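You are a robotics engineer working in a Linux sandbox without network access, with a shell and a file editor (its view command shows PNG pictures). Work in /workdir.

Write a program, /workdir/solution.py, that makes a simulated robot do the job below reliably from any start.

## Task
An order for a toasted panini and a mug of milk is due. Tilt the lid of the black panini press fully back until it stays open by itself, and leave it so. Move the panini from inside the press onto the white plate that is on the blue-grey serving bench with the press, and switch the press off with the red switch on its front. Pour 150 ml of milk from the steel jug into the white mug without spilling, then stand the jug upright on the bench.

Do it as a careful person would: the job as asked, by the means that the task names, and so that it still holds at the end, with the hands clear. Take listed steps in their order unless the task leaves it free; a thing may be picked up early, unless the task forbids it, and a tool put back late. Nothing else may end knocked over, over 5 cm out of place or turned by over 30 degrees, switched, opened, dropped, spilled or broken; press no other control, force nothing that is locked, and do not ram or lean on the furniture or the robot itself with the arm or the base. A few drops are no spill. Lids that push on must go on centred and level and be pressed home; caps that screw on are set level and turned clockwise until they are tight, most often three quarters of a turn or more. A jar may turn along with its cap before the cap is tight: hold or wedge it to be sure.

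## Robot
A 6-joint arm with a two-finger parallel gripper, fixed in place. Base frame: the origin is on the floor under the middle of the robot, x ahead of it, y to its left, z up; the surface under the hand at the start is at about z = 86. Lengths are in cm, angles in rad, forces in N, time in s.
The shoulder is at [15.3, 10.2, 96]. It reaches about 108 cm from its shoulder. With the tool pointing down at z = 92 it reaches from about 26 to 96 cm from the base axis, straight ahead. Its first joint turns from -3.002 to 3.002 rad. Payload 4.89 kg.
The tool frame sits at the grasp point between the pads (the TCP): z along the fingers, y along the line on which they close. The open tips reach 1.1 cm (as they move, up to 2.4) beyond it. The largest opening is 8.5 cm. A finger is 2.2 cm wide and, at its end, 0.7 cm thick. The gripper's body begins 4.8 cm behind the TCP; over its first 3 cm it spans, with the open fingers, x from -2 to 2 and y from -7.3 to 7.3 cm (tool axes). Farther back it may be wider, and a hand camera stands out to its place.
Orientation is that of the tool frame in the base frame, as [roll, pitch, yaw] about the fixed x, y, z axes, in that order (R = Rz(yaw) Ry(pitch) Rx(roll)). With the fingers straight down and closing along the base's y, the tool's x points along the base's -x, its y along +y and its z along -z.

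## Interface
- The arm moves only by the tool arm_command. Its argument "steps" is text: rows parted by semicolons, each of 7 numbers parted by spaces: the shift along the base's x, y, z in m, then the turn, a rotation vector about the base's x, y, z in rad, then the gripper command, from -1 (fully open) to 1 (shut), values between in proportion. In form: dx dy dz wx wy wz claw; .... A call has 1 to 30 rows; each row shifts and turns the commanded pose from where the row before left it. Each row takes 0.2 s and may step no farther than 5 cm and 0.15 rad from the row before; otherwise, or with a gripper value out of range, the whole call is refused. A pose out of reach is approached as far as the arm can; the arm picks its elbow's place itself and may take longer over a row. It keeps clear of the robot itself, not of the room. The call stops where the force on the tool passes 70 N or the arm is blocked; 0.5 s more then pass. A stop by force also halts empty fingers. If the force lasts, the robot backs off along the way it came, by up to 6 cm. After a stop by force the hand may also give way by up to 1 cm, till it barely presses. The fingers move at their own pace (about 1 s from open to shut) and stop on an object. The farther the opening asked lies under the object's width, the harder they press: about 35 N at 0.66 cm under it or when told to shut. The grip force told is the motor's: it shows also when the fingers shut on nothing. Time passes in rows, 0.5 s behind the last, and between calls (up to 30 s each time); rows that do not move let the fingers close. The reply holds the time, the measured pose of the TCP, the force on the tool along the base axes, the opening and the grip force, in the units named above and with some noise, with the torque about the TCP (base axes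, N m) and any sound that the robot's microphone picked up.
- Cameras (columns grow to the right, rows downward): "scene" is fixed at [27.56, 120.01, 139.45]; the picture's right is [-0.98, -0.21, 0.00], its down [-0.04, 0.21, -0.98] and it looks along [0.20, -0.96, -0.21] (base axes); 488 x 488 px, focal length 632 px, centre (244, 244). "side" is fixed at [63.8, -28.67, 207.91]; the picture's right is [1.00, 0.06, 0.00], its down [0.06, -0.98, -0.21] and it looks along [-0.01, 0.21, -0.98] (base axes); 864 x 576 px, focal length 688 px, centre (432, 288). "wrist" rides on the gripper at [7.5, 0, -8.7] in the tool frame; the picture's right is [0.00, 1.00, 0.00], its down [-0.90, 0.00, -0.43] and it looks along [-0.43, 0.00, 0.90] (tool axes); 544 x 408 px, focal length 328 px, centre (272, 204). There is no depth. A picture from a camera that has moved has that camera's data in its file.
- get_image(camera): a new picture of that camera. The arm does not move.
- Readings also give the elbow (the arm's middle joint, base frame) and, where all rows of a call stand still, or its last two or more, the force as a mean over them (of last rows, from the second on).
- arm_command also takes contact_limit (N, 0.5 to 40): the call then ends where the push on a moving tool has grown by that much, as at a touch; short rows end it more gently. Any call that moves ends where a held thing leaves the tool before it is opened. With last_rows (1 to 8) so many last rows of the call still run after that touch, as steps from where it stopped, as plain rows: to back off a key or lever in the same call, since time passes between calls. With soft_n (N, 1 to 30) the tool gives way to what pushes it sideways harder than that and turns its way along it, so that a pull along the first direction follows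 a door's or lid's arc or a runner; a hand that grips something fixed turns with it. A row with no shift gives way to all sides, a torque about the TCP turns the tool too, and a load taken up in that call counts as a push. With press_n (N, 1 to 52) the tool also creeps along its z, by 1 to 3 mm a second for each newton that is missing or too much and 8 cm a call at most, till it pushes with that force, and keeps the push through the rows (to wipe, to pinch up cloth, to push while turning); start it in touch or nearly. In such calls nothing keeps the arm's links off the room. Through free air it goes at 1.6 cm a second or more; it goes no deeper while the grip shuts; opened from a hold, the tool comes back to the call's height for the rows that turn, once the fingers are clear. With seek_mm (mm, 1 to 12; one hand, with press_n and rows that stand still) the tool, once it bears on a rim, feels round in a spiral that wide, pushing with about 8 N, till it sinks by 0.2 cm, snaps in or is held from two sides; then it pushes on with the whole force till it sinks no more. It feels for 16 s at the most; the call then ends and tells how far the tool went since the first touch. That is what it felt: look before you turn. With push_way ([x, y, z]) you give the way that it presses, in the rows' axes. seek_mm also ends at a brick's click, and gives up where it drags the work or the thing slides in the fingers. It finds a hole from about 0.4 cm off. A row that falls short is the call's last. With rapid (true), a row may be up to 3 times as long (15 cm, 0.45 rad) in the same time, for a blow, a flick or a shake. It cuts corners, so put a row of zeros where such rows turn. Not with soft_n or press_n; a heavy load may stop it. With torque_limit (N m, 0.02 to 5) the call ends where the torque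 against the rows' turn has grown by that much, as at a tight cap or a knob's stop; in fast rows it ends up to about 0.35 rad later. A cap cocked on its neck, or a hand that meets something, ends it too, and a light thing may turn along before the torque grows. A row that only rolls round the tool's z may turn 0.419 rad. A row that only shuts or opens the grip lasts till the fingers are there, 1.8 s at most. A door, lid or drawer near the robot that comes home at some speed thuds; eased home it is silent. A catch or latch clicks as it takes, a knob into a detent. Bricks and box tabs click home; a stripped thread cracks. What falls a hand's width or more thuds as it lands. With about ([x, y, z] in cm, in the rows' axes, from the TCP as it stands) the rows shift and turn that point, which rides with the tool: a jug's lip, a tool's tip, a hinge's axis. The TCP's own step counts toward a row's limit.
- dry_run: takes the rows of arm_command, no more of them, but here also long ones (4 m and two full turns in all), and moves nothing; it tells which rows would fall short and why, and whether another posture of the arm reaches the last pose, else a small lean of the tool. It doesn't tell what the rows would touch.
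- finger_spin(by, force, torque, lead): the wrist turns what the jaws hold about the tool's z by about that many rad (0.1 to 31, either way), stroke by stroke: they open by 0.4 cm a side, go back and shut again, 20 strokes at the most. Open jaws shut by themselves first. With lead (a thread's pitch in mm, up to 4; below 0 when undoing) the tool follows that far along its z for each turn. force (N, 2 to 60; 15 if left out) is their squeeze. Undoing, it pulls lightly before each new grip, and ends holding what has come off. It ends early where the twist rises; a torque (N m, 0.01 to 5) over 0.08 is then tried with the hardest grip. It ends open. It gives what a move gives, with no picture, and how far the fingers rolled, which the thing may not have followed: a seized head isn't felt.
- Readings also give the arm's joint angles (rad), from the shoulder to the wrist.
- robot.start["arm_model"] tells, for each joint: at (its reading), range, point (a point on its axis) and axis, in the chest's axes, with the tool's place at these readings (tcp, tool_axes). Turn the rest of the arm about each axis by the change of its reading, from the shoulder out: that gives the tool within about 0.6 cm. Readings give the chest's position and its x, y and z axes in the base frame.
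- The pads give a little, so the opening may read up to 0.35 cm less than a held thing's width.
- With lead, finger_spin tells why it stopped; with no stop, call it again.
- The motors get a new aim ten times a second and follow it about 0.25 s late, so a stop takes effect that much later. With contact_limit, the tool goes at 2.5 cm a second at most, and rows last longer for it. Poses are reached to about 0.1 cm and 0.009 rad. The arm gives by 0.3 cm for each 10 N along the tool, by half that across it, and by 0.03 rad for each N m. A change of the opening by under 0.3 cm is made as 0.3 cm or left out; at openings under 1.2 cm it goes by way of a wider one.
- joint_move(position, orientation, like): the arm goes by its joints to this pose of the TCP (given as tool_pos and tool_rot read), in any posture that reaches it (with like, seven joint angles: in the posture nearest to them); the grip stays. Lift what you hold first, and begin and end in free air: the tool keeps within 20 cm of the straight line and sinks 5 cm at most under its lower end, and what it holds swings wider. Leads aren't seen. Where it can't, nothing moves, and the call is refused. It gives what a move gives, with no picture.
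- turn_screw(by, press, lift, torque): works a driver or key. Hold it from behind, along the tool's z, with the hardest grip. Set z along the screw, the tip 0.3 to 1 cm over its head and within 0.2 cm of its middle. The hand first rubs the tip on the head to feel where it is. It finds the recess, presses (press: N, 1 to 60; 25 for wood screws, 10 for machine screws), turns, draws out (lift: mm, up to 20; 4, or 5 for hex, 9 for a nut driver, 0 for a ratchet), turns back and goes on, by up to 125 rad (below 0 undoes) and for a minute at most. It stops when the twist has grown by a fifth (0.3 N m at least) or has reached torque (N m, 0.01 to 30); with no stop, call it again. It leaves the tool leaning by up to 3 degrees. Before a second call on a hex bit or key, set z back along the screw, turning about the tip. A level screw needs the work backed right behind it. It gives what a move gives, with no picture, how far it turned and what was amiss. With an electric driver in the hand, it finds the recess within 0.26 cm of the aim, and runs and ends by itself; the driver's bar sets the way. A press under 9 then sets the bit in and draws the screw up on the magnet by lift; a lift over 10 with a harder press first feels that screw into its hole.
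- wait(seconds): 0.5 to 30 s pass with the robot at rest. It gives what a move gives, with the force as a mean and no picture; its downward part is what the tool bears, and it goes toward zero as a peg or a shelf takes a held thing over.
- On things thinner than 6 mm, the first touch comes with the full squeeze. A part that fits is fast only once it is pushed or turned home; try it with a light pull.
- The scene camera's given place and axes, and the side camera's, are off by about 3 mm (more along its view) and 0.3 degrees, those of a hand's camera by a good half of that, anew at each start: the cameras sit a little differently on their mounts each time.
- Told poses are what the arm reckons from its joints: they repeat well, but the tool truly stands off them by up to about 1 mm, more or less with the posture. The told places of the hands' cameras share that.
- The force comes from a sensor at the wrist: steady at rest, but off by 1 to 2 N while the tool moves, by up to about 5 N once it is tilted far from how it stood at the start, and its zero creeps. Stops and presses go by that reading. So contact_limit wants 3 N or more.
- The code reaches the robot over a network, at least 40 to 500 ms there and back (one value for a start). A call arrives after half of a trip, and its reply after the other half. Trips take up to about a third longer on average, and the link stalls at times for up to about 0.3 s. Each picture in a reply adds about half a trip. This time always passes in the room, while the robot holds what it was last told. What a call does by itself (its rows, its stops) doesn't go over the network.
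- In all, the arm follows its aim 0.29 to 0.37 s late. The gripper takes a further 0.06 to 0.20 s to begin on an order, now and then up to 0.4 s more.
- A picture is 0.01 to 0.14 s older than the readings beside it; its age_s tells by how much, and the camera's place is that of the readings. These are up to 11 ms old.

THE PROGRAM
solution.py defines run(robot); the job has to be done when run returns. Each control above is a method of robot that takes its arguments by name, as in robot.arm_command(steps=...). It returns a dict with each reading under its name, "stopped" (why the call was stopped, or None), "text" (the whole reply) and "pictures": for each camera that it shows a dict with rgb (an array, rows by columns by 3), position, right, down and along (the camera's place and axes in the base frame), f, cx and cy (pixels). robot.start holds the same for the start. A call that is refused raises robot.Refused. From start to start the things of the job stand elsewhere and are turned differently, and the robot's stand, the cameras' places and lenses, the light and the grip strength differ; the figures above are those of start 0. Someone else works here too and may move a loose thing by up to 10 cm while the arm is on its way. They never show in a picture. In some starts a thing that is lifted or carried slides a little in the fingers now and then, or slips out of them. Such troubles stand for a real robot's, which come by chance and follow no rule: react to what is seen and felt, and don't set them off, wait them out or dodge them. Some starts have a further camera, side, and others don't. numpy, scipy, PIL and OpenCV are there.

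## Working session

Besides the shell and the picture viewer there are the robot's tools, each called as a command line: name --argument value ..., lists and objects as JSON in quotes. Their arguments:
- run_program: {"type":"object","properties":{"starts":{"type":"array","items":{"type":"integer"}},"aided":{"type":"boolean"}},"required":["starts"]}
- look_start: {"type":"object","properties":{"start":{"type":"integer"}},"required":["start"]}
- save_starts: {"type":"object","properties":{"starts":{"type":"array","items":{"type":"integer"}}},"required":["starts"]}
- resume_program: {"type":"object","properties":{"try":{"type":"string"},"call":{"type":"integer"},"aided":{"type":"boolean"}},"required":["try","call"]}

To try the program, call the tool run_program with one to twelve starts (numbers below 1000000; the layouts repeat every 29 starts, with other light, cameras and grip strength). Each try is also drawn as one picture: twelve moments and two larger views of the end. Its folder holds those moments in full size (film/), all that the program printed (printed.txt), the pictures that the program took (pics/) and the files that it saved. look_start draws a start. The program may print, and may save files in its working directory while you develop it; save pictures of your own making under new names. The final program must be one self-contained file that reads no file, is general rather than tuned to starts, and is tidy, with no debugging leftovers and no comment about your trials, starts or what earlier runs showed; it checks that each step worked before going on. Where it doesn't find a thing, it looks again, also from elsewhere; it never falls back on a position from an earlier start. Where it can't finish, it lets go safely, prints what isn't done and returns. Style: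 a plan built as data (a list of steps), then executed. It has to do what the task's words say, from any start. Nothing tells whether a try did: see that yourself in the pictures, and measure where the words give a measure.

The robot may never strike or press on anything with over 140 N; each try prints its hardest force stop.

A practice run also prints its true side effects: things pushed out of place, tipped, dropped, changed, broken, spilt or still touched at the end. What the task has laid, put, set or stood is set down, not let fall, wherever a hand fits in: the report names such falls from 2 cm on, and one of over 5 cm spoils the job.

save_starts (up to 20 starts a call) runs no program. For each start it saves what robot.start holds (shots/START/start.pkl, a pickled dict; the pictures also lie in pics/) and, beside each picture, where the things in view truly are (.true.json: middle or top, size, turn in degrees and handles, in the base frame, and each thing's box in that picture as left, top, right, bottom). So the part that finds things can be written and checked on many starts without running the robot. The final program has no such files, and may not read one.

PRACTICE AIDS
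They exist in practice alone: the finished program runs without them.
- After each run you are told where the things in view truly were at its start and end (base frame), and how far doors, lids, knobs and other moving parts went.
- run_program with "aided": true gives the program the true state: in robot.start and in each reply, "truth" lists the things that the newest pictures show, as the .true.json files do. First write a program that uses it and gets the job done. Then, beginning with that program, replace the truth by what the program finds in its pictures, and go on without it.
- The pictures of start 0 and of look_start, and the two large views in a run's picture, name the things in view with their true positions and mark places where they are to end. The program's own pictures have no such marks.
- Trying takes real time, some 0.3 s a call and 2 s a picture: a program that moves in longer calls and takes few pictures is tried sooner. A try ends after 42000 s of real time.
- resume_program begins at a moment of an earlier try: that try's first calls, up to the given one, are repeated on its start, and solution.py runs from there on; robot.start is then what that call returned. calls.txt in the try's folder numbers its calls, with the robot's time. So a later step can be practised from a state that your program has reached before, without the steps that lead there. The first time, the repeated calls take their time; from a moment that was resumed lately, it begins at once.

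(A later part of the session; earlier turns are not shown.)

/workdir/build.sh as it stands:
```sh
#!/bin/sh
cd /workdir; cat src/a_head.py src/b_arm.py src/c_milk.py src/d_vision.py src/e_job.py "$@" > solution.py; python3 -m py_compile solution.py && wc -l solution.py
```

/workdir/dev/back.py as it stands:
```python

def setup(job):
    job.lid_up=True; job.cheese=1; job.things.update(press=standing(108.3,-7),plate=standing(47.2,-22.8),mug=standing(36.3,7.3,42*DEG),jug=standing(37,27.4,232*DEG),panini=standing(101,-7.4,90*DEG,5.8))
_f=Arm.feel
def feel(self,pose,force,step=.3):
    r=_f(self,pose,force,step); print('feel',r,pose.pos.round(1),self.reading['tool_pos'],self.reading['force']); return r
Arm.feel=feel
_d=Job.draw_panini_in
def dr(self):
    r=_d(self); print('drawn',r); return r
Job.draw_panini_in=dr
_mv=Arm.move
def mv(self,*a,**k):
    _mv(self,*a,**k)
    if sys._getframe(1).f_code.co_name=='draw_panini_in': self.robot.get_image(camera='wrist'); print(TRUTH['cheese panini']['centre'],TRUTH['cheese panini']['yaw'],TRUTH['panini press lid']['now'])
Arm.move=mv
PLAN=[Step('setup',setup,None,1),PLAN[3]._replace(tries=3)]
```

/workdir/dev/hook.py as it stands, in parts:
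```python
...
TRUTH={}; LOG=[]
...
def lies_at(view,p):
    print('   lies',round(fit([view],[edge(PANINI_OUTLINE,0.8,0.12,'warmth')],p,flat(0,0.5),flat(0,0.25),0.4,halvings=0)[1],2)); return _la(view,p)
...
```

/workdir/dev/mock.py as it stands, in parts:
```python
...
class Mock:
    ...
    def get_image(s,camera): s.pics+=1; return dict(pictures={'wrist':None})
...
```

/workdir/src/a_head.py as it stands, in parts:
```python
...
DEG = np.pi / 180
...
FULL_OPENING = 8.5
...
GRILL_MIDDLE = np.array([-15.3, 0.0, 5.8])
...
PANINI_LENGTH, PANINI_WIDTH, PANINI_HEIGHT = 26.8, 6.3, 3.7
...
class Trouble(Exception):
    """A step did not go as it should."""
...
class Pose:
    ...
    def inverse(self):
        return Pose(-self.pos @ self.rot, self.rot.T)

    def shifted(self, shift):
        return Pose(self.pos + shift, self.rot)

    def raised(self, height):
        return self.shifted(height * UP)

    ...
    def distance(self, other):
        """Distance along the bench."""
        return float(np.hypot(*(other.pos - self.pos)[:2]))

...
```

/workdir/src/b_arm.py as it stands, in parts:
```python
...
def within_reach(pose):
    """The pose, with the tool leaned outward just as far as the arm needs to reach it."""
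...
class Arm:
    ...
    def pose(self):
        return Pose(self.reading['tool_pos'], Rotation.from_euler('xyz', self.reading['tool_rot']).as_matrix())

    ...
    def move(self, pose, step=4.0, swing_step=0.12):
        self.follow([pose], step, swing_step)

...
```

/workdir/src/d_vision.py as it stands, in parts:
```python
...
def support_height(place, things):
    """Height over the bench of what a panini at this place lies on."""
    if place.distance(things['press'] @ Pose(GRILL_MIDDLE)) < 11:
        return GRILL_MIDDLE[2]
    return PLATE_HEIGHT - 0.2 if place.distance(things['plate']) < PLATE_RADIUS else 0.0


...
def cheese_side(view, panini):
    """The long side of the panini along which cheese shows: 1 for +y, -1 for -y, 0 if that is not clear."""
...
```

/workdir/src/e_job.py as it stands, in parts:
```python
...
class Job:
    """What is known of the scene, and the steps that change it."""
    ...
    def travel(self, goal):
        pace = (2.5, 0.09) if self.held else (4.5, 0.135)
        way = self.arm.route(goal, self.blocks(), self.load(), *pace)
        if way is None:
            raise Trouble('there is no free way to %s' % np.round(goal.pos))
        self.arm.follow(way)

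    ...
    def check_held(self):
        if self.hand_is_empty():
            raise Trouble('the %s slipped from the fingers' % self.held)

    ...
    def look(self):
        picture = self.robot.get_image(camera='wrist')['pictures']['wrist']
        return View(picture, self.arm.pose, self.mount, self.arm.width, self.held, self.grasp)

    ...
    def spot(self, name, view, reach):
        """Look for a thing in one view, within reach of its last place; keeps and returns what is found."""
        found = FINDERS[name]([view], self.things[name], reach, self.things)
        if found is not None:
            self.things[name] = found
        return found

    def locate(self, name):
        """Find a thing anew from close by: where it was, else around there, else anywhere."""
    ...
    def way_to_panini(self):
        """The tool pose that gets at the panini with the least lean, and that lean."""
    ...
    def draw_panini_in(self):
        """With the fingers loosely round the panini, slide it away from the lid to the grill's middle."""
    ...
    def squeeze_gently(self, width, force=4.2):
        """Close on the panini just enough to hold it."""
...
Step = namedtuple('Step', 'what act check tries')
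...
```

```bash
cd /workdir && sed -n 315,475p src/e_job.py
```

```text
        grill = self.things['press'] @ Pose(GRILL_MIDDLE, turn(z=np.pi / 2))
        for place in [grill] + line(grill, Pose(self.things['plate'].pos, grill.rot), step=14):
            self.things['panini'] = place
            view = self.look_from(self.viewpoints('panini', place.pos))
            if view and self.spot('panini', view, 14.0):
                return
        del self.things['panini']
        raise Trouble('the panini was not found')

    def way_to_panini(self):
        """The tool pose that gets at the panini with the least lean, and that lean."""
        panini, blocks = self.things['panini'], self.blocks(['panini', 'plate', 'utensils'])
        for lean in np.array([0, 6, -6, 11, -11, 16, -16, 21, -21, 25, -25]) * DEG:
            for flip in self.by_ease(panini.yaw, panini.pos):
                grip = panini @ Pose(rot=turn(z=flip)) @ panini_grip(lean)
                if path_clearance([grip.raised(h) for h in (3.3, 0)], blocks) > -1:
                    return grip, lean
        raise Trouble('the panini lies where the hand cannot take it')

    def draw_panini_in(self):
        """With the fingers loosely round the panini, slide it away from the lid to the grill's middle."""
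        press = self.things['press']
        too_far = (press.inverse() @ self.things['panini']).pos[0] - GRILL_MIDDLE[0]
        start = self.arm.pose
        self.arm.grip(PANINI_WIDTH + 0.1)
        self.arm.feel(start.shifted(-too_far * press.rot[:, 0]), 6, step=0.4)
        self.things['panini'] = self.things['panini'].shifted(self.arm.pose.pos - start.pos)
        self.arm.grip(FULL_OPENING)
        self.arm.move(within_reach(self.arm.pose.raised(8)), step=2)

    def take_panini(self):
        self.arm.opening = FULL_OPENING
        panini = self.locate('panini')
        if self.cheese is None:
            self.cheese = cheese_side(self.look(), panini)
        grip, lean = self.way_to_panini()
        self.travel(within_reach(grip.raised(8)))
        seen = self.spot('panini', self.look(), 6.0)
        if seen is None or seen.distance(panini) > 2.0:
            raise Trouble('the panini has moved')
        self.arm.move(grip.raised(3.3))
        blocked = not lies_at(self.look(), panini)
        if blocked or (self.arm.feel(grip, 3, step=0.35) and self.arm.pose.pos[2] > grip.pos[2] + 1):
            self.arm.move(within_reach(grip.raised(8)))
            raise Trouble('the way down to the panini is not free')
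        if abs(lean) > 8 * DEG and support_height(panini, self.things) == GRILL_MIDDLE[2]:
            self.draw_panini_in()
            raise Trouble('the panini lay too near the lid to be lifted')
        self.squeeze_gently(PANINI_WIDTH * np.cos(lean) + 0.5 * PANINI_HEIGHT * abs(np.sin(lean)))
        self.held, self.grasp = 'panini', self.arm.pose.inverse() @ panini
        self.arm.move(within_reach(self.arm.pose.raised(3)), step=0.8)
        self.check_held()

    def squeeze_gently(self, width, force=4.2):
        """Close on the panini just enough to hold it."""
        for opening in np.arange(width - 0.15, PANINI_WIDTH - 1.1, -0.03):
            self.arm.grip(opening + 0.6)
            self.arm.grip(opening)
            self.arm.wait(0.5)
            if self.arm.squeeze > force:
                return
        raise Trouble('the fingers did not find the panini')

    def on_plate(self):
        """The panini's pose on the plate that leaves the most room and needs the least turn."""
        plate, now = self.things['plate'], (self.arm.pose @ self.grasp).yaw
        others = self.blocks(['plate', 'press'])

        def merit(pose):
            if reachable(self.holding_at(pose)) is None or reachable(self.holding_at(pose.raised(12))) is None:
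                return -np.inf
            room = path_clearance([self.holding_at(pose)], others, self.load())
            spare = clearance(placed(pose, LOADS['panini']), self.blocks(['plate']))
            return min(room, 3) * 4 + min(spare, 12) - 2 * abs(wrapped(pose.yaw - now))

        return max((Pose(plate.pos + 1.8 * UP, turn(z=now + k * 15 * DEG)) for k in range(-8, 9)), key=merit)

    def put_panini(self):
        for _ in range(4):
            goal = self.holding_at(self.on_plate())
            self.travel(goal.raised(11))
            self.check_held()
            self.locate('plate')
            if self.holding_at(self.on_plate()).distance(goal) > 1.5:
                continue
            plate = self.things['plate']
            goal = self.holding_at(self.on_plate())
            self.arm.move(goal.raised(3), step=2)
            self.check_held()
            seen = self.spot('plate', self.look(), 4.0)
            if seen is not None and seen.distance(plate) < 1.0:
                break
            self.arm.move(goal.raised(11), step=2)
        else:
            raise Trouble('the plate did not stay where it was seen')
        for _ in range(3):
            if not self.arm.feel(goal.raised(-1.2), 3) or self.arm.pose.pos[2] < goal.pos[2] + 0.5:
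                break
        self.release()

    def turn_panini_over(self):
        self.upside_down = False
        panini, blocks = self.locate('panini'), self.blocks(['panini', 'plate'])
        ways = [turning_over(panini @ Pose(rot=turn(z=end)), roll, twist)
                for end, roll, twist in product((0, np.pi), (0, np.pi), (np.pi, -np.pi))]
        way = best_of([(way, path_clearance(way, blocks)) for way in ways], 0.0)
        if way is None:
            raise Trouble('there is no room to turn the panini over')
        self.travel(way[0].raised(10))
        self.arm.move(way[0].raised(3.3))
        self.arm.feel(way[0], 4, step=0.35)
        self.squeeze_gently(PANINI_WIDTH - 0.15, force=5.2)
        if not self.arm.send(self.arm.steps_through(way[1:-2])):
            self.arm.feel(way[-1], 4)
        self.arm.grip(FULL_OPENING)
        self.arm.move(self.arm.pose.raised(10), step=2)

    def serve_panini(self):
        if self.upside_down:
            self.turn_panini_over()
            return
        if self.held != 'panini':
            self.locate('plate')
            self.take_panini()
        self.put_panini()

    def panini_is_served(self):
        """Whether the panini lies on the middle of the plate, and has not rolled over in a fall."""
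        panini, view = self.locate('panini'), self.look()
        if panini.distance(self.spot('plate', view, 14.0) or self.locate('plate')) > 3.5:
            return False
        self.upside_down = bool(cheese_side(view, panini) * self.cheese < 0)
        return not self.upside_down

    # -- the switch

    def see_switch(self):
        """The rocker's pose, and whether the lamp beside it is lit."""
        press = self.things['press']
        for back, side in ((14, 0), (19, 0), (14, -5), (14, 5)):
            view = self.look_from([camera_pose(press(LAMP + [-back, side, 24]), press(LAMP + [-1, side, 0]))])
            rocker, lit = find_switch(view, press) if view else (None, False)
            if rocker:
                return rocker, lit
        raise Trouble('the switch was not found')

    def switch_off(self):
        rocker, lit = self.see_switch()
        if not lit:
            return
        rot = axes([np.sin(22 * DEG), 0, -np.cos(22 * DEG)], [-1, 0, 0])
        tip = rot @ [-1.1, 0, 2.4]
        before, pressed = (rocker @ Pose([x, 0, 0.6] - tip, rot) for x in (-2.0, 0.9))
        self.arm.opening = 0.0
        self.travel(before.raised(12))
        self.arm.move(before.raised(2), step=3)
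        self.arm.move(before, step=1)
        self.arm.feel(pressed, self.switch_force, step=0.15)
        self.switch_force = min(1.45 * self.switch_force, 40.0)
        self.arm.move(before, step=1)
        self.arm.move(before.raised(12), step=3)
```

```bash
cd /workdir && cat src/c_milk.py src/d_vision.py
```

```text
# ---------------------------------------------------------------- the milk

# The insides of the two vessels: heights over the base, and the radius at each.
INSIDE = {'jug': np.array([[0.4, 1.5, 4.1, 7.0, 10.0, JUG_HEIGHT], [4.15, 4.16, 4.0, 3.7, 3.35, 3.4]]),
          'mug': np.array([[0.5, MUG_HEIGHT], [3.3, MUG_BORE]])}
POUR_SILL = np.array([4.25, 0.0, 11.2])
POUR_HEAD = 0.29  # how high the milk stands over the sill when the stream thins out
MENISCUS = 0.18


def bore(vessel, height):
    return np.interp(height, *INSIDE[vessel])


def milk_under(vessel, point, tilt=0.0):
    """Millilitres in a tilted vessel when the milk's surface goes through a point of it."""
    edges = np.linspace(*INSIDE[vessel][0, [0, -1]], 1001)
    heights = (edges[1:] + edges[:-1]) / 2
    radii = bore(vessel, heights)
    shore = point[0] + (heights - point[2]) / np.tan(max(tilt, 1e-6))
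    half = np.arccos(np.clip(shore / radii, -1, 1))
    return float(np.sum(radii ** 2 * (half - np.sin(half) * np.cos(half))) * (edges[1] - edges[0]))


def tilt_that_leaves(millilitres):
    """The tilt at which the jug keeps this much and no more."""
    tilts = np.arange(92, 15, -1.0) * DEG
    kept = [milk_under('jug', POUR_SILL + turn(y=-tilt) @ (POUR_HEAD * UP), tilt) for tilt in tilts]
    return float(np.interp(millilitres, kept, tilts))


class Pour(namedtuple('Pour', 'mug direction lift ready')):
    """A way to pour: the jug starts `lift` over the bench, and its lip is over the mug by the tilt `ready`."""

    def jug_at(self, tilt):
        gap = np.interp(tilt, [10 * DEG, self.ready], [MUG_RADIUS + 1.6, 1.3])
        wall_room = ((MUG_RADIUS - gap) * np.cos(tilt) + 0.3) / max(np.sin(tilt), 0.1)
        camera_room = 3.5 - 6.7 * np.cos(tilt)
        height = max(self.lift + JUG_HEIGHT * np.cos(tilt), MUG_HEIGHT + max(2.2, wall_room, camera_room))
        rot = turn(z=self.direction) @ turn(y=tilt)
        return Pose(self.mug.pos - gap * heading(self.direction) + height * UP - rot @ JUG_LIP, rot)


# ---------------------------------------------------------------- vision

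def box_corners(xs, ys, zs):
    return np.array([[x, y, z] for x in xs for y in ys for z in zs], float)


def circle(radius, height, angles):
    """Points of a level circle, and their outward normals."""
    normals = np.column_stack([np.cos(angles), np.sin(angles), np.zeros(len(angles))])
    return np.reshape(radius, (-1, 1)) * normals + height * UP, normals


def around(count):
    return (np.arange(count) + 0.5) * 2 * np.pi / count - np.pi


def segment(start, end, normal, count):
    return np.linspace(start, end, count), np.tile(np.array(normal, float), (count, 1))


def joined(*outlines):
    return tuple(np.vstack(part) for part in zip(*outlines))


def both_sides(*outlines):
    """The outlines together with their mirror images in y."""
    points, normals = joined(*outlines)
    return joined((points, normals), (points * [1, -1, 1], normals * [1, -1, 1]))


def jug_rim(angles):
    """The teardrop that the jug's rim makes, at angles from the spout."""
    near = [circle(np.interp(np.abs(a) / DEG, *JUG_RIM), JUG_HEIGHT, a)[0]
            for a in (angles - 0.03, angles, angles + 0.03)]
    normals = np.cross(near[2] - near[0], UP)
    return near[1], normals / np.linalg.norm(normals, axis=1, keepdims=True)


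def on_lid(angle, outline):
    """An outline of the lid, given from the hinge, in the press's frame."""
    return HINGE + outline[0] @ turn(y=angle).T, outline[1] @ turn(y=angle).T


# Distance of the jug's rim from its axis, by degrees from the spout.
JUG_RIM = np.array([[0, 5, 10, 15, 20, 25, 30, 35, 45, 180],
                    [4.35, 4.3, 4.15, 3.96, 3.77, 3.63, 3.53, 3.47, 3.44, 3.44]])
JUG_MOUTH = Pose(JUG_HEIGHT * UP)
JUG_HANDLE_EDGES = both_sides(segment([-4.4, 0.7, 9.5], [-6.2, 0.7, 9.5], [0, 1, 0], 5),
                              segment([-6.6, 0.7, 9.2], [-7.6, 0.7, 8.2], [0, 1, 0], 4))
FINGER_PADS = both_sides(segment([-1.1, FULL_OPENING / 2, -1.6], [-1.1, FULL_OPENING / 2, 0.6], [-1, 0, 0], 10),
                         segment([-0.7, FULL_OPENING / 2, 1.1], [0.7, FULL_OPENING / 2, 1.1], [0, 0, 1], 10))
MUG_HANDLE_TOP = segment([4.7, 0, 8.2], [6.8, 0, 7.6], [0, 1, 0], 6)
SHUT_PRESS = both_sides(on_lid(11.5 * DEG, segment([-21, 14.4, 4], [-10, 14.4, 4], [0, 1, 0], 8)),
                        segment([-30.15, 0.5, 14.4], [-30.15, 8, 14.4], [-1, 0, 0], 10),
                        segment([-29.7, 9.7, 14.3], [-28.6, 10.8, 14.3], [-0.7, 0.7, 0], 3),
                        segment([-27.2, 11.7, 14.2], [-25, 11.7, 13.8], [0, 1, 0], 4),
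                        segment([-23.55, 12.2, 12.5], [-23.55, 13, 12.5], [-1, 0, 0], 2))
LID_UNDERSIDE = both_sides(segment([-22, 14, 1], [-4, 14, 1], [0, 1, 0], 12),
                           segment([-24.3, 1, 1], [-24.3, 13, 1], [-1, 0, 0], 4),
                           segment([-23.2, 1, 1], [-23.2, 13, 1], [-1, 0, 0], 4),
                           segment([-1.5, 8.5, 0], [-1.5, 13, 0], [1, 0, 0], 3))
PANINI_OUTLINE = both_sides(segment([-11, 3.1, 2], [11, 3.1, 2], [0, 1, 0], 12),
                            segment([13.5, 0.3, 2.7], [13.2, 1.6, 2.7], [1, 0, 0], 4),
                            segment([-13.5, 0.3, 2.7], [-13.2, 1.6, 2.7], [-1, 0, 0], 4))


class View:
    """A wrist picture that can be probed at points in space; hidden points give NaN."""

    def __init__(self, picture, tool, mount, width, held, grasp):
        self.tool = tool
        self.camera = tool @ mount
        self.focal, self.centre = picture['f'], np.array([picture['cx'], picture['cy']]) - 0.5
        self.rgb = cv2.GaussianBlur(np.asarray(picture['rgb'], np.float32), (0, 0), 0.7)
        red, green, blue = np.moveaxis(self.rgb, 2, 0)
        self.bare_shade = np.log(self.rgb.mean(axis=2) + 25)
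        hidden = np.zeros(red.shape, np.uint8)
        for corners in self.hand_parts(width) + self.load_parts(held, grasp):
            cv2.fillConvexPoly(hidden, cv2.convexHull(self.pixels(tool(corners)).astype(np.int32)), 1)
        self.shade = np.where(hidden, np.nan, self.bare_shade).astype(np.float32)
        self.warmth = np.where(hidden, np.nan, (red - blue) / (red + blue + 80)).astype(np.float32)
        self.redness = np.where(hidden, np.nan, (red - green) / (red + green + 30)).astype(np.float32)

    @staticmethod
    def hand_parts(width):
        half, tip = width / 2, np.interp(width, [0, 5, FULL_OPENING], [2.7, 2.3, 1.4])
        parts = [box_corners((-1.4, 1.4), (half - 0.3, half + 1.7), (tip - 4.2, tip)),
                 np.vstack([box_corners((-2, 2), (half - 0.2, half + 3.4), (tip - 4.2, tip - 5)),
                            box_corners((-2, 2), (1.5, 7.3), (-6.0,))])]
        return parts + [part * [1, -1, 1] for part in parts]

    @staticmethod
    def load_parts(held, grasp):
        if held == 'panini':
            return [grasp(box_corners((-7, 7), (-3.3, 3.3), (0.5, 3.2)))]
        if held == 'jug':
            points, normals = jug_rim(around(36))
            return [grasp(np.vstack([points + 0.2 * normals, circle(JUG_RADIUS, 0, around(18))[0]]))]
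        return []

    def pixels(self, points):
        local = (points - self.camera.pos.astype(np.float32)) @ self.camera.rot.astype(np.float32)
        return (self.focal * local[..., :2] / np.maximum(local[..., 2:], 0.5) + self.centre).astype(np.float32)

    def probe(self, image, points):
        """Values of an image where the points (rows by columns by 3) show."""
        return cv2.remap(image, self.pixels(points), None, cv2.INTER_LINEAR, borderValue=(np.nan,) * 4)


# Judges give, for an outline laid at many poses, how well each of its points agrees with a view.

def across(view, image, place, outline, *offsets):
    points, normals = outline
    return [view.probe(image, place(points + offset * normals)) for offset in offsets]


def tint(points, image):
    return lambda view, place: view.probe(getattr(view, image), place(points))


def edge(outline, width, contrast, image='shade'):
    """Higher inside the outline than outside; a negative contrast asks for the opposite."""
    def judge(view, place):
        inner, outer = across(view, getattr(view, image), place, outline, -width, width)
        return np.tanh((inner - outer) / contrast)
    return judge


def ridge(outline, width, contrast):
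    """Brighter on the outline than on both sides of it."""
    def judge(view, place):
        inner, middle, outer = across(view, view.shade, place, outline, -width, 0, width)
        return np.tanh((middle - np.maximum(inner, outer)) / contrast)
    return judge


def seam(outline, width, contrast, image='shade'):
    """Changing across the outline, in whichever way, more than along it."""
    sideways = (outline[0], np.cross(outline[1], UP))

    def judge(view, place):
        inner, middle, outer = across(view, getattr(view, image), place, outline, -width, 0, width)
        back, ahead = across(view, getattr(view, image), place, sideways, -width, width)
        return (np.tanh((np.abs(middle - inner) + np.abs(middle - outer)) / contrast)
                - np.tanh((np.abs(middle - back) + np.abs(middle - ahead)) / contrast))
    return judge


def streak(outline, width, contrast):
    """A thin line or an edge of any kind, also on what the hand holds."""
    def judge(view, place):
        steps = np.abs(np.diff(across(view, view.bare_shade, place, outline, *np.linspace(-width, width, 5)), axis=0))
        return np.tanh(np.tensordot([0.3, 0.5, 0.5, 0.3], steps, 1) / contrast)
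    return judge


def agreement(views, judges, base, changes, share):
    """Mean verdict for each change (shift, rotation vector) of a pose; at least a share must be in view."""
    scores = []
    for chunk in np.array_split(changes, len(changes) // 4000 + 1):
        rots = (base.rot @ Rotation.from_rotvec(chunk[:, 3:]).as_matrix()).transpose(0, 2, 1).astype(np.float32)
        origins = base(chunk[:, :3])[:, None].astype(np.float32)

        def place(points):
            return points.astype(np.float32) @ rots + origins

        verdicts = np.hstack([judge(view, place) for view in views for judge in judges])
        seen = np.isfinite(verdicts).sum(axis=1)
        scores.append(np.nansum(verdicts, axis=1) / np.maximum(seen, share * verdicts.shape[1] / len(views)))
    return np.concatenate(scores)


def grid(spans, steps):
    ranges = [np.arange(-round(span / step), round(span / step) + 1) * step if step else [0.0]
              for span, step in zip(spans, steps)]
    return np.stack(np.meshgrid(*ranges, indexing='ij'), axis=-1).reshape(-1, 6)


def changed(pose, change):
    return pose @ Pose(change[:3], turn(*change[3:]))


def fit(views, judges, guess, spans, steps, share=0.7, halvings=3):
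    """The pose near a guess that agrees best with the views, and its score.

    Spans and steps are for x, y, z and the turns about them, in the guess's frame."""
    changes = grid(spans, steps)
    for level in range(2 * halvings + 1):
        scores = agreement(views, judges, guess, changes, share)
        best = changes[np.argmax(scores)]
        finer = np.array(steps) / 2 ** (level // 2 + 1)
        changes = best + grid(finer, finer)
    return changed(guess, best), float(scores.max())


def flat(x, y, yaw=0.0):
    return (x, y, 0.0, 0.0, 0.0, yaw)


def candidates(views, judges, near, reach, step, share, count=4):
    """The best places on the bench, well apart, for a round outline."""
    changes = grid(flat(min(reach, 26.0), reach), flat(step, step))
    base = standing(*near.pos[:2])
    scores = agreement(views, judges, base, changes, share)
    found = []
    for _ in range(count):
        best = changes[np.argmax(scores)]
        found.append(changed(base, best))
        scores[np.hypot(*(changes - best)[:, :2].T) < 2.5] = -np.inf
    return found


def pixel_size(views, place):
    """How many cm a pixel covers at a place, in the nearest view."""
    return min(np.linalg.norm(view.camera.pos - place) / view.focal for view in views)


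def finger_offset(view):
    """How far the open fingers show off their true place, in the tool frame; None if they do not show."""
    pose = view.tool
    for width, span in ((0.3, 0.8), (0.12, 0.25)):
        pose, score = fit([view], [edge(FINGER_PADS, width, -0.6, 'bare_shade')], pose,
                          (span, span, span, 0, 0, 0), (span / 8, span / 8, span / 8, 0, 0, 0), halvings=2)
    return (view.tool.inverse() @ pose).pos if score > 0.55 else None


def find_plate(views, near, reach, things):
    rim = circle(PLATE_RADIUS - 0.05, PLATE_HEIGHT - 0.1, around(48))
    share = 0.3 if len(views) == 1 else 0.7
    fits = [fit(views, [edge(rim, 0.25, 0.5)], place, flat(0.6, 0.6), flat(0.2, 0.2), share)
            for place in candidates(views, [edge(rim, 0.6, 0.5)], near, reach, 0.6, share)]
    return best_of(fits, 0.55)


def mug_judges(count):
    return [ridge(circle((MUG_RADIUS + MUG_BORE) / 2, MUG_HEIGHT - 0.1, around(count)), 0.45, 0.12),
            edge(circle(MUG_RADIUS, MUG_HEIGHT - 0.2, around(count)), 0.25, 0.3)]


def find_mug(views, near, reach, things):
    share = 0.35 if len(views) == 1 else 0.7
    mug = best_of([fit(views, mug_judges(72), place, flat(0.3, 0.3), flat(0.1, 0.1), share)
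                   for place in candidates(views, mug_judges(24), near, reach, 0.3, share)], 0.33)
    if mug is None:
        return None
    turned, score = fit(views, [ridge(MUG_HANDLE_TOP, 1.1, 0.3)], mug,
                        flat(0, 0, np.pi), flat(0, 0, 4 * DEG), halvings=1)
    return turned if score > 0.5 else Pose(mug.pos, near.rot)


def jug_judges(width):
    rim = jug_rim(around(48))
    return [seam(rim, width, 0.4), edge(rim, 0.3, 0.04, 'warmth'), seam(JUG_HANDLE_EDGES, 0.25, 0.4)]


def find_jug(views, near, reach, things):
    ring = circle(JUG_RIM[1, -1], JUG_HEIGHT, around(24))
    coarse = [seam(ring, 0.3, 0.3), edge(ring, 0.5, 0.04, 'warmth')]
    fine = jug_judges(max(0.15, 1.6 * pixel_size(views, near.pos + JUG_HEIGHT * UP)))
    mouth = [tint(circle(2.0, JUG_HEIGHT, around(12))[0], 'warmth')]
    fits = []
    for place in candidates(views, coarse, near, reach, 0.3, 0.7, count=6):
        colour = agreement(views, mouth, place, np.zeros((1, 6)), 0.5)
        if colour[0] < 0.22 and ('mug' not in things or place.distance(things['mug']) > MUG_RADIUS + JUG_RADIUS - 1):
            fits.append(fit(views, fine, place, flat(0.6, 0.6, np.pi), flat(0.12, 0.12, 5 * DEG)))
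    return best_of(fits, 0.35)


def find_press(views, near, reach, things):
    bar = near @ Pose([-BAR_REACH, 0, 0])
    outline = (SHUT_PRESS[0] + [BAR_REACH, 0, 0], SHUT_PRESS[1])
    bar, _ = fit(views, [edge(outline, 0.9, -0.25)], bar,
                 flat(reach, reach, 10 * DEG), flat(0.6, 0.6, 5 * DEG), halvings=1)
    bar, score = fit(views, [edge(outline, 0.25, -0.3)], bar, flat(0.8, 0.8, 3 * DEG), flat(0.1, 0.1, 0.5 * DEG))
    return best_of([(bar @ Pose([BAR_REACH, 0, 0]), score)], 0.4)


def lid_angle(view, press):
    """How far the raised lid is tilted back, or None if its underside does not show."""
    def score(angle):
        judges = [edge(on_lid(angle, LID_UNDERSIDE), 0.4, -0.3)]
        return fit([view], judges, press, (0, 1, 0.6, 0, 0, 0), (0, 0.2, 0.2, 0, 0, 0), halvings=0)[1]

    return best_of([(angle, score(angle)) for angle in np.arange(60, 111, 2) * DEG], 0.35)


def find_switch(view, press):
    """Pose of the red rocker, or None, and whether the lamp beside it is lit."""
    face = box_corners((-0.4, 0, 0.4), (-0.45, 0, 0.45), (0,))
    judges = [tint(face, 'redness'), edge(circle(0.75, 0, around(12)), 0.3, 0.3, 'redness')]
    rocker = best_of([fit([view], judges, press @ Pose(SWITCH), flat(2.5, 1.5), flat(0.1, 0.1), halvings=0)], 0.25)
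    if rocker is None:
        return None, False
    spread = np.arange(-0.6, 0.61, 0.1)
    glow = view.probe(view.rgb[..., 0], rocker(LAMP - SWITCH + box_corners(spread, spread, (0,)))[None])
    return rocker, bool(np.nanmax(glow) > 120)


def support_height(place, things):
    """Height over the bench of what a panini at this place lies on."""
    if place.distance(things['press'] @ Pose(GRILL_MIDDLE)) < 11:
        return GRILL_MIDDLE[2]
    return PLATE_HEIGHT - 0.2 if place.distance(things['plate']) < PLATE_RADIUS else 0.0


def find_panini(views, near, reach, things):
    pose, spans = near, flat(reach, reach, np.pi / 2)
    for width, step in ((1.2, 1.0), (0.8, 0.5), (0.5, 0.3)):
        pose = standing(*pose.pos[:2], pose.yaw, support_height(pose, things))
        pose, score = fit(views, [edge(PANINI_OUTLINE, width, 0.12, 'warmth')], pose,
                          spans, flat(step, step, 5 * step * DEG), halvings=2)
        spans = flat(2.0, 1.5, 5 * DEG)
    return best_of([(pose, score)], 0.4)


def lies_at(view, panini):
    """Whether both long sides of the panini show where they should."""
    judges = [edge(PANINI_OUTLINE, 0.8, 0.12, 'warmth')]
    return fit([view], judges, panini, flat(0, 0.5), flat(0, 0.25), 0.4, halvings=0)[1] > 0.65


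def cheese_side(view, panini):
    """The long side of the panini along which cheese shows: 1 for +y, -1 for -y, 0 if that is not clear."""
    along, outward = np.arange(-12, 12.1, 0.25), np.arange(1.6, 3.7, 0.08)
    yellow = []
    for side in (1, -1):
        strip = box_corners(along, side * outward, (PANINI_HEIGHT / 2,)).reshape(len(along), -1, 3)
        red, green, blue = np.moveaxis(view.probe(view.rgb, panini(strip)), 2, 0)
        yellow.append(np.mean(np.max((2 * green - red - blue) / (green + 60), axis=1)))
    return np.sign(yellow[0] - yellow[1]) if abs(yellow[0] - yellow[1]) > 0.03 else 0


def held_rim(count, width):
    """Judges for the rim of the held jug, from the middle of its mouth; points lie closer at the spout."""
    points, normals = jug_rim(around(count) - 0.25 * np.sin(around(count)))
    return [streak((points - JUG_MOUTH.pos, normals), width, 0.25)]


def seated_jug(view, seat):
    """The jug's pose in the tool frame if its rim shows close by this seat, else None."""
    steps = np.array([0.1, 0.1, 0.15, 0, 0, 3 * DEG])
    mouth, _ = fit([view], held_rim(72, 0.14), view.tool @ seat @ JUG_MOUTH,
                   (0.8, 0.5, 0.9, 0, 0, 12 * DEG), steps, 0.5, halvings=0)
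    mouth, score = fit([view], held_rim(120, 0.07), mouth, 1.5 * steps, steps / 2, 0.5)
    return best_of([(view.tool.inverse() @ mouth @ JUG_MOUTH.inverse(), score)], 0.6)


def loose_jug(view, seat):
    """The jug's pose in the tool frame, however it has slid and swung from its first seat, or None."""
    pads = view.tool @ seat @ Pose(JUG_HELD_AT * UP)

    def weighed(mouth, score):
        # A sideways shift looks much like a swing, but it only comes with a slide.
        aside, _, below = mouth.inverse()(pads.pos)
        slide = max(0.0, JUG_HEIGHT - JUG_HELD_AT + below)
        return mouth, score - 0.015 * (aside / (0.1 + 0.25 * slide)) ** 2

    fits, coarse, fine = [], held_rim(72, 0.16), held_rim(120, 0.08)
    for swing_angle in np.arange(-56, 29, 2.8) * DEG:
        mouth = pads @ Pose(rot=turn(y=swing_angle)) @ Pose(2.4 * UP)
        for spans, steps in (((1.2, 0, 2.0, 0, 0, 18 * DEG), (0.15, 0, 0.25, 0, 0, 18 * DEG)),
                             ((0.2, 0, 0.3, 0, 0, 16 * DEG), (0.1, 0, 0.15, 0, 0, 4 * DEG))):
            mouth, score = fit([view], coarse, mouth, spans, steps, 0.5, halvings=0)
        fits.append(weighed(mouth, score))
    steps = np.array([0.05, 0.05, 0.1, 0, 0, 2 * DEG])
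    mouth = best_of([weighed(*fit([view], fine, mouth, 2 * steps, steps, 0.5, halvings=1))
                     for mouth, _ in sorted(fits, key=lambda item: -item[1])[:6]], 0.4)
    return mouth and view.tool.inverse() @ mouth @ JUG_MOUTH.inverse()


def wall_lines(view, vessel, near, levels):
    """For each level, how clear a line runs there on the vessel's far inner wall; None if it does not show."""
    rim = [streak(jug_rim(around(96)), 0.12, 0.25)] if vessel == 'jug' else [
        ridge(circle((MUG_RADIUS + MUG_BORE) / 2, MUG_HEIGHT - 0.1, around(96)), 0.35, 0.12),
        edge(circle(MUG_RADIUS, MUG_HEIGHT - 0.2, around(96)), 0.12, 0.3)]
    pose = best_of([fit([view], rim, near, (0.7, 0.7, 0.6, 0, 0, 0), (0.1, 0.1, 0.2, 0, 0, 0), halvings=4)], 0.4)
    if pose is None:
        return None
    away = -pose.inverse()(view.camera.pos)
    arc = np.arctan2(away[1], away[0]) + np.linspace(-50, 50, 81) * DEG
    wall = view.probe(view.bare_shade, pose([circle(bore(vessel, level), level, arc)[0] for level in levels]))
    slope = np.gradient(cv2.blur(wall, (9, 1)), levels, axis=0)
    return np.tanh(np.abs(slope) / 0.6).mean(axis=1)


def milk_in(vessel, views, near, least, most):
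    """Millilitres in a standing vessel, between two bounds, or None if too few views show it."""
    levels = np.arange(0.2, 8.0, 0.02)
    lines = [found for found in (wall_lines(view, vessel, near, levels) for view in views) if found is not None]
    if len(lines) < 2:
        return None
    clarity = np.nansum(lines, axis=0)
    amounts = np.array([milk_under(vessel, level * UP) for level in levels])
    band = np.argmax(gaussian_filter1d(clarity, 7) * (amounts >= least) * (amounts <= most))
    if vessel == 'jug':
        return float(amounts[band])
    # On white china only the band's upper edge is sharp, and that lies a meniscus over the level.
    top = band + np.argmin(gaussian_filter1d(clarity, 7, order=1)[band:band + 25])
    return milk_under(vessel, (levels[top] - MENISCUS) * UP)


FINDERS = {'press': find_press, 'plate': find_plate, 'mug': find_mug, 'jug': find_jug, 'panini': find_panini}
```

```bash
cd /workdir && sed -n 278,316p src/e_job.py; ls runs | tail -5; ls runs/048*; cat runs/048*/printed.txt | head -50
```

```text
            poses.append(self.at_bar(degrees * DEG, pitch))
        return poses

    def open_lid(self):
        self.arm.opening = 0.0
        self.locate('press')
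        start, arc = self.at_bar(BAR_SHUT, 45 * DEG), self.lid_arc()
        self.arm.opening = 4.6
        self.travel(start @ Pose([0, 0, -9]))
        self.arm.move(start @ Pose([0, 0, -4.5]))
        if self.arm.feel(start, 8):
            self.arm.move(start @ Pose([0, 0, -9]))
            raise Trouble("the fingers did not get round the lid's bar")
        # The bar rides loosely between the fingers; a firm grip would drag the press.
        self.arm.grip(2 * BAR_RADIUS + 0.7)
        if self.arm.send(self.arm.steps_through(arc)):
            reached = int(np.argmin([np.linalg.norm(pose.pos - self.arm.pose.pos) for pose in arc]))
            self.arm.follow(arc[reached::-1] + [start, start @ Pose([0, 0, -9])])
            raise Trouble('the lid stuck on its way up')
        self.arm.wait(1)
        self.arm.move(arc[-1] @ Pose([0, 0, -8]), step=2)
        self.lid_up = True
        self.arm.opening = FULL_OPENING

    def lid_is_open(self):
        press = self.things['press']
        for back in (40, 45):
            view = self.look_from([camera_pose(press([-back, 0, 40]), press([-6, 0, 12]))])
            if view and (lid_angle(view, press) or 0.0) > 92 * DEG:
                return True
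        self.lid_up = False
        return False

    # -- the panini

    def seek_panini(self):
        """Look for the panini on the grill, and from there along the way to the plate."""
        grill = self.things['press'] @ Pose(GRILL_MIDDLE, turn(z=np.pi / 2))
        for place in [grill] + line(grill, Pose(self.things['plate'].pos, grill.rot), step=14):
046_start137
046_start169
046_start173
047_start137
048_start137
calls.txt
film
film.png
log.pkl
pics
printed.txt
solution.py
lean 21 [100.8  -7.6  95.2] | lies 0.92 | feel False [100.8  -7.6  95.2] [100.8, -7.58, 95.21] [-0.2, 0.5, 1.3] | feel True [92.5 -7.6 95.2] [98.8, -7.64, 95.25] [0.0, 0.2, 1.9] | [99.8, -7.4, 93.7] 0.0 100.0 | drawn None | move the panini onto the plate: the panini lay too near the lid to be lifted | lean 16 [99.2 -7.5 95. ] | lies 0.93 | feel False [99.2 -7.5 95. ] [99.24, -7.5, 95.06] [-0.1, -0.3, 1.8] | feel True [92.6 -7.5 95.1] [96.59, -7.48, 95.16] [0.7, -0.5, 3.4] | [97.3, -7.4, 93.7] 1.0 100.0 | drawn None | move the panini onto the plate: the panini lay too near the lid to be lifted | lean 11 [96.9 -7.5 94.7] | lies 0.93 | feel False [96.9 -7.5 94.7] [96.91, -7.53, 94.61] [0.5, 0.9, 2.2] | feel False [92.7 -7.5 94.6] [92.74, -7.52, 94.61] [1.3, 0.2, 2.3] | [92.9, -7.5, 93.7] 2.0 100.0 | drawn None | move the panini onto the plate: the panini lay too near the lid to be lifted | NOT DONE: move the panini onto the plate | DONE 1
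```

```bash
cd /workdir && sed -n 36,200p runs/048_start137/calls.txt | cut -c1-260 | head -70
```

```text
36 61.5 s get_image
37 65.0 s arm_command
38 65.3 s get_image
39 66.4 s arm_command
40 66.6 s get_image
41 71.0 s arm_command
42 71.3 s get_image
43 73.2 s arm_command
44 73.4 s get_image
45 75.6 s arm_command
46 75.9 s get_image
47 78.8 s arm_command
48 80.2 s arm_command
49 82.4 s arm_command
50 83.8 s arm_command
51 85.4 s arm_command
52 85.6 s get_image
53 89.4 s arm_command
54 89.6 s get_image
55 93.2 s arm_command
56 93.4 s get_image
57 95.2 s arm_command
58 95.4 s get_image
59 97.0 s arm_command
60 97.2 s get_image
61 100.2 s arm_command
62 101.6 s arm_command
63 104.0 s arm_command
64 105.5 s arm_command
65 107.1 s arm_command
66 107.3 s get_image
67 111.0 s arm_command
68 111.3 s get_image
69 115.0 s arm_command
70 115.2 s get_image
71 116.9 s arm_command
72 117.1 s get_image
73 118.5 s arm_command
74 118.7 s get_image
75 121.7 s arm_command
76 123.0 s arm_command
77 126.0 s arm_command
78 127.5 s arm_command
79 129.1 s arm_command
80 129.3 s get_image
81 133.2 s arm_command
```

View /workdir/runs/048_start137/film.png

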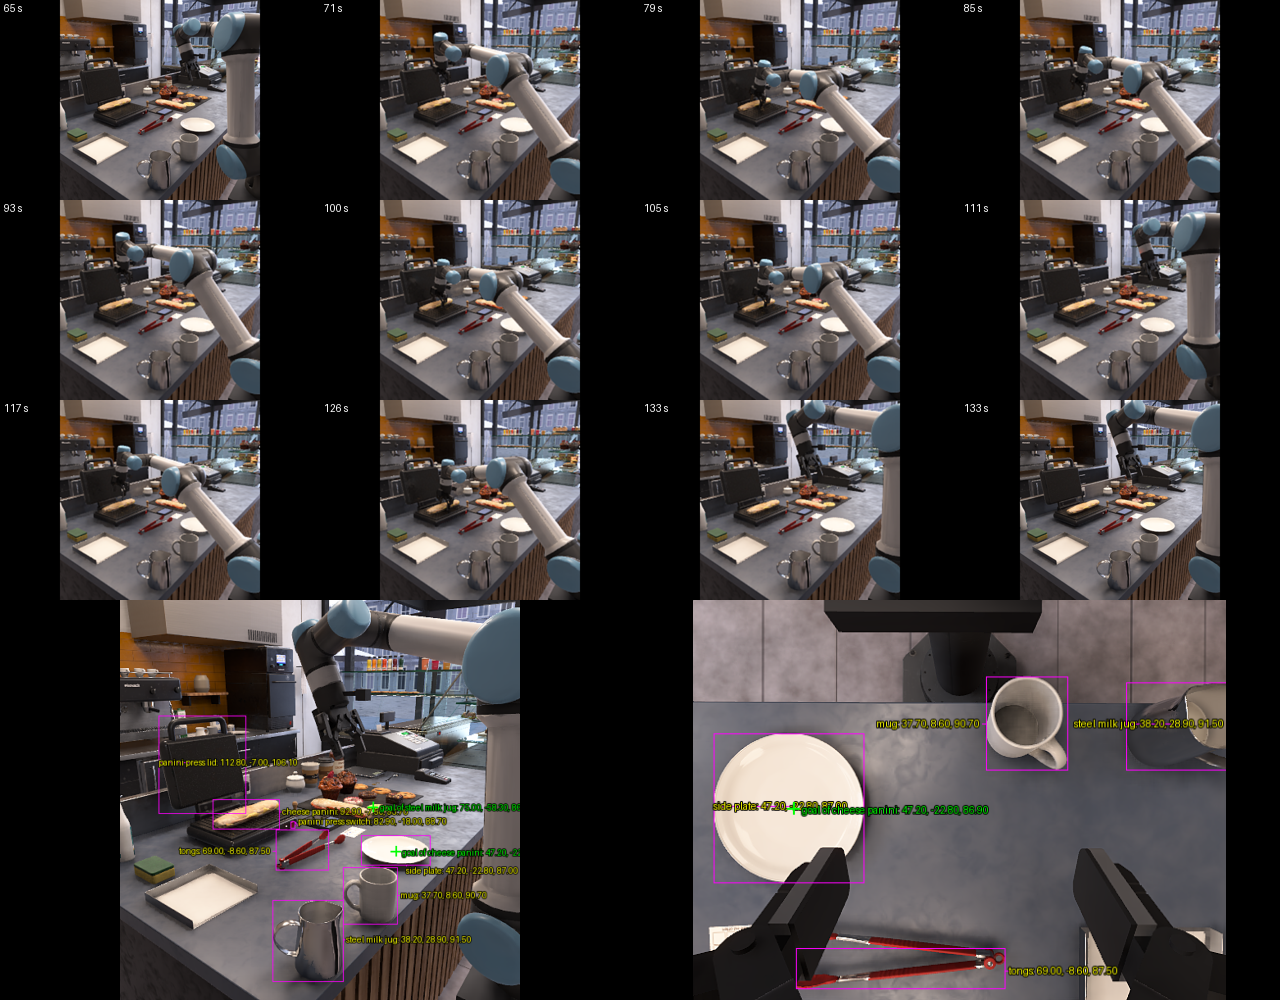

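```bash
cd /workdir && python3 - <<'EOF'
p='src/e_job.py'
s=open(p).read()
a=s.index("    def draw_panini_in(self):")
b=s.index("    def squeeze_gently(self")
new='''    def straddle_panini(self):
        """Bring the open fingers down on both sides of the panini; returns its pose and the hand's lean."""
        self.arm.opening = FULL_OPENING
        panini = self.locate('panini')
        if self.cheese is None:
            self.cheese = cheese_side(self.look(), panini)
        grip, lean = self.way_to_panini()
        self.travel(within_reach(grip.raised(8)))
        seen = self.spot('panini', self.look(), 6.0)
        if seen is None or seen.distance(panini) > 2.0:
            raise Trouble('the panini has moved')
        self.arm.move(grip.raised(3.3))
        blocked = not lies_at(self.look(), panini)
        if blocked or (self.arm.feel(grip, 3, step=0.35) and self.arm.pose.pos[2] > grip.pos[2] + 1):
            self.arm.move(within_reach(grip.raised(8)))
            raise Trouble('the way down to the panini is not free')
        return panini, lean

    def drag_panini(self, shift):
        """With the fingers loosely round the panini, slide it along as far as it goes easily, and draw the hand up."""
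        start = self.arm.pose
        self.arm.grip(PANINI_WIDTH + 0.1)
        self.arm.feel(start.shifted(shift), 6, step=0.4)
        self.things['panini'] = self.things['panini'].shifted(self.arm.pose.pos - start.pos)
        self.arm.grip(FULL_OPENING)
        self.arm.move(within_reach(self.arm.pose.raised(8)), step=2)

    def take_panini(self):
        press = self.things['press']
        panini, lean = self.straddle_panini()
        # Close to the lid the hand has to lean, and then holds badly, so the panini is first drawn forward.
        for _ in range(5):
            too_far = press.inverse()(panini.pos)[0] - GRILL_MIDDLE[0]
            if abs(lean) < 8 * DEG or too_far < 1 or support_height(panini, self.things) < GRILL_MIDDLE[2]:
                break
            self.drag_panini(-too_far * press.rot[:, 0])
            panini, lean = self.straddle_panini()
        self.squeeze_gently(PANINI_WIDTH * np.cos(lean) + 0.5 * PANINI_HEIGHT * abs(np.sin(lean)))
        self.held, self.grasp = 'panini', self.arm.pose.inverse() @ panini
        self.arm.move(within_reach(self.arm.pose.raised(3)), step=0.8)
        self.check_held()

'''
s=s[:a]+new+s[b:]
open(p,'w').write(s)
p='dev/back.py'
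s=open(p).read()
a=s.index("_d=Job.draw_panini_in")
s=s[:a]+'''_d=Job.drag_panini
def dr(self,shift):
    r=_d(self,shift); self.robot.get_image(camera='wrist'); print('dragged',TRUTH['cheese panini']['centre'],TRUTH['cheese panini']['yaw'],TRUTH['panini press lid']['now']); return r
Job.drag_panini=dr
PLAN=[Step('setup',setup,None,1),PLAN[3]]
'''
open(p,'w').write(s)
EOF
./build.sh dev/hook.py dev/back.py
```

```text
1637 solution.py
```

resume_program --try "046_start137" --call 38 --aided true

```text
start 137: the program ran to its end; ended at 161 s after 67 calls; force stops 0; side effects: none; picture: runs/049_start137/film.png
truly, at the start (base frame, cm): panini press lid middle [95.4, -7.0, 97.9], turned to 11.5 degrees (shut 0.0, open 100.0); cheese panini middle [93.0, -7.0, 93.6], turned 0.0 degrees; side plate middle [47.2, -22.8, 87.0], turned 156.0 degrees; panini press switch middle [82.9, -18.0, 88.7], turned to 7.0 degrees (shut -7.0, open 7.0); steel milk jug middle [38.2, 28.9, 91.5], turned 52.0 degrees; mug middle [37.7, 8.6, 90.7], turned 42.0 degrees; serving bench top [75.0, -58.3, 86.0], turned -90.0 degrees
truly, at the end (base frame, cm): panini press lid middle [112.8, -7.0, 106.1], turned to 100.0 degrees (shut 0.0, open 100.0); cheese panini middle [47.1, -22.5, 89.7], turned 2.0 degrees; side plate middle [47.2, -22.8, 87.0], turned 156.0 degrees; panini press switch middle [82.9, -18.0, 88.7], turned to 7.0 degrees (shut -7.0, open 7.0); steel milk jug middle [38.2, 28.9, 91.5], turned 52.0 degrees; mug middle [37.7, 8.6, 90.7], turned 42.0 degrees; serving bench top [75.0, -58.3, 86.0], turned -90.0 degrees; loyalty card middle [66.5, -30.5, 86.0], turned -87.0 degrees; tongs middle [69.0, -8.6, 87.5], turned -90.0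 degrees; ink pad middle [80.0, -30.5, 86.8], turned -90.0 degrees; ham panini middle [81.5, -44.2, 88.1]
truly, parts that move: panini press lid turns from 0 (shut) to 100 (open) degrees: 11.5 at the start, 11.5 to 100 on the way, 100 at the end; panini press switch turns from -7 (shut) to 7 (open) degrees: 7 at the start, 7 to 7 on the way, 7 at the end; spray bottle trigger turns from 0 (shut) to 20 (open) degrees: -0 at the start, -0 to -0 on the way, -0 at the end
lean 21 [100.7  -7.6  95.2] | lies 0.92 | feel False [100.7  -7.6  95.2] [100.71, -7.63, 95.19] [0.6, -0.2, 1.9] | feel True [92.4 -7.6 95.2] [99.56, -7.63, 95.22] [0.6, 0.0, 2.0] | dragged [100.4, -7.4, 93.7] 1.0 100.0 | lean 16 [99.9 -7.6 95. ] | lies 0.94 | feel False [99.9 -7.6 95. ] [99.93, -7.58, 95.08] [-0.4, 0.0, 1.2] | feel True [92.7 -7.6 95.1] [98.09, -7.61, 95.15] [0.9, 0.5, 3.2] | dragged [98.7, -7.4, 93.7] 1.0 100.0 | lean 11 [98.3 -7.7 94.7] | lies 0.93 | feel False [98.3 -7.7 94.7] [98.33, -7.67, 94.69] [-0.3, 1.1, 1.2] | feel False [92.8 -7.7 94.7] [92.74, -7.63, 94.7] [1.2, -0.5, 1.7] | dragged [93.0, -7.5, 93.7] 1.0 100.0 | lies 0.92 | feel False [92.8 -7.7 94.1] [92.86, -7.79, 94.05] [0.4, 0.3, 0.5] |  squeeze_gently 135.4 (6.23, 4.5) | feel True [ 47.2 -22.8  88.9] [47.07, -22.8, 90.04] [-0.3, 0.7, -1.5] | The mug holds about 0 ml. | DONE 2
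```

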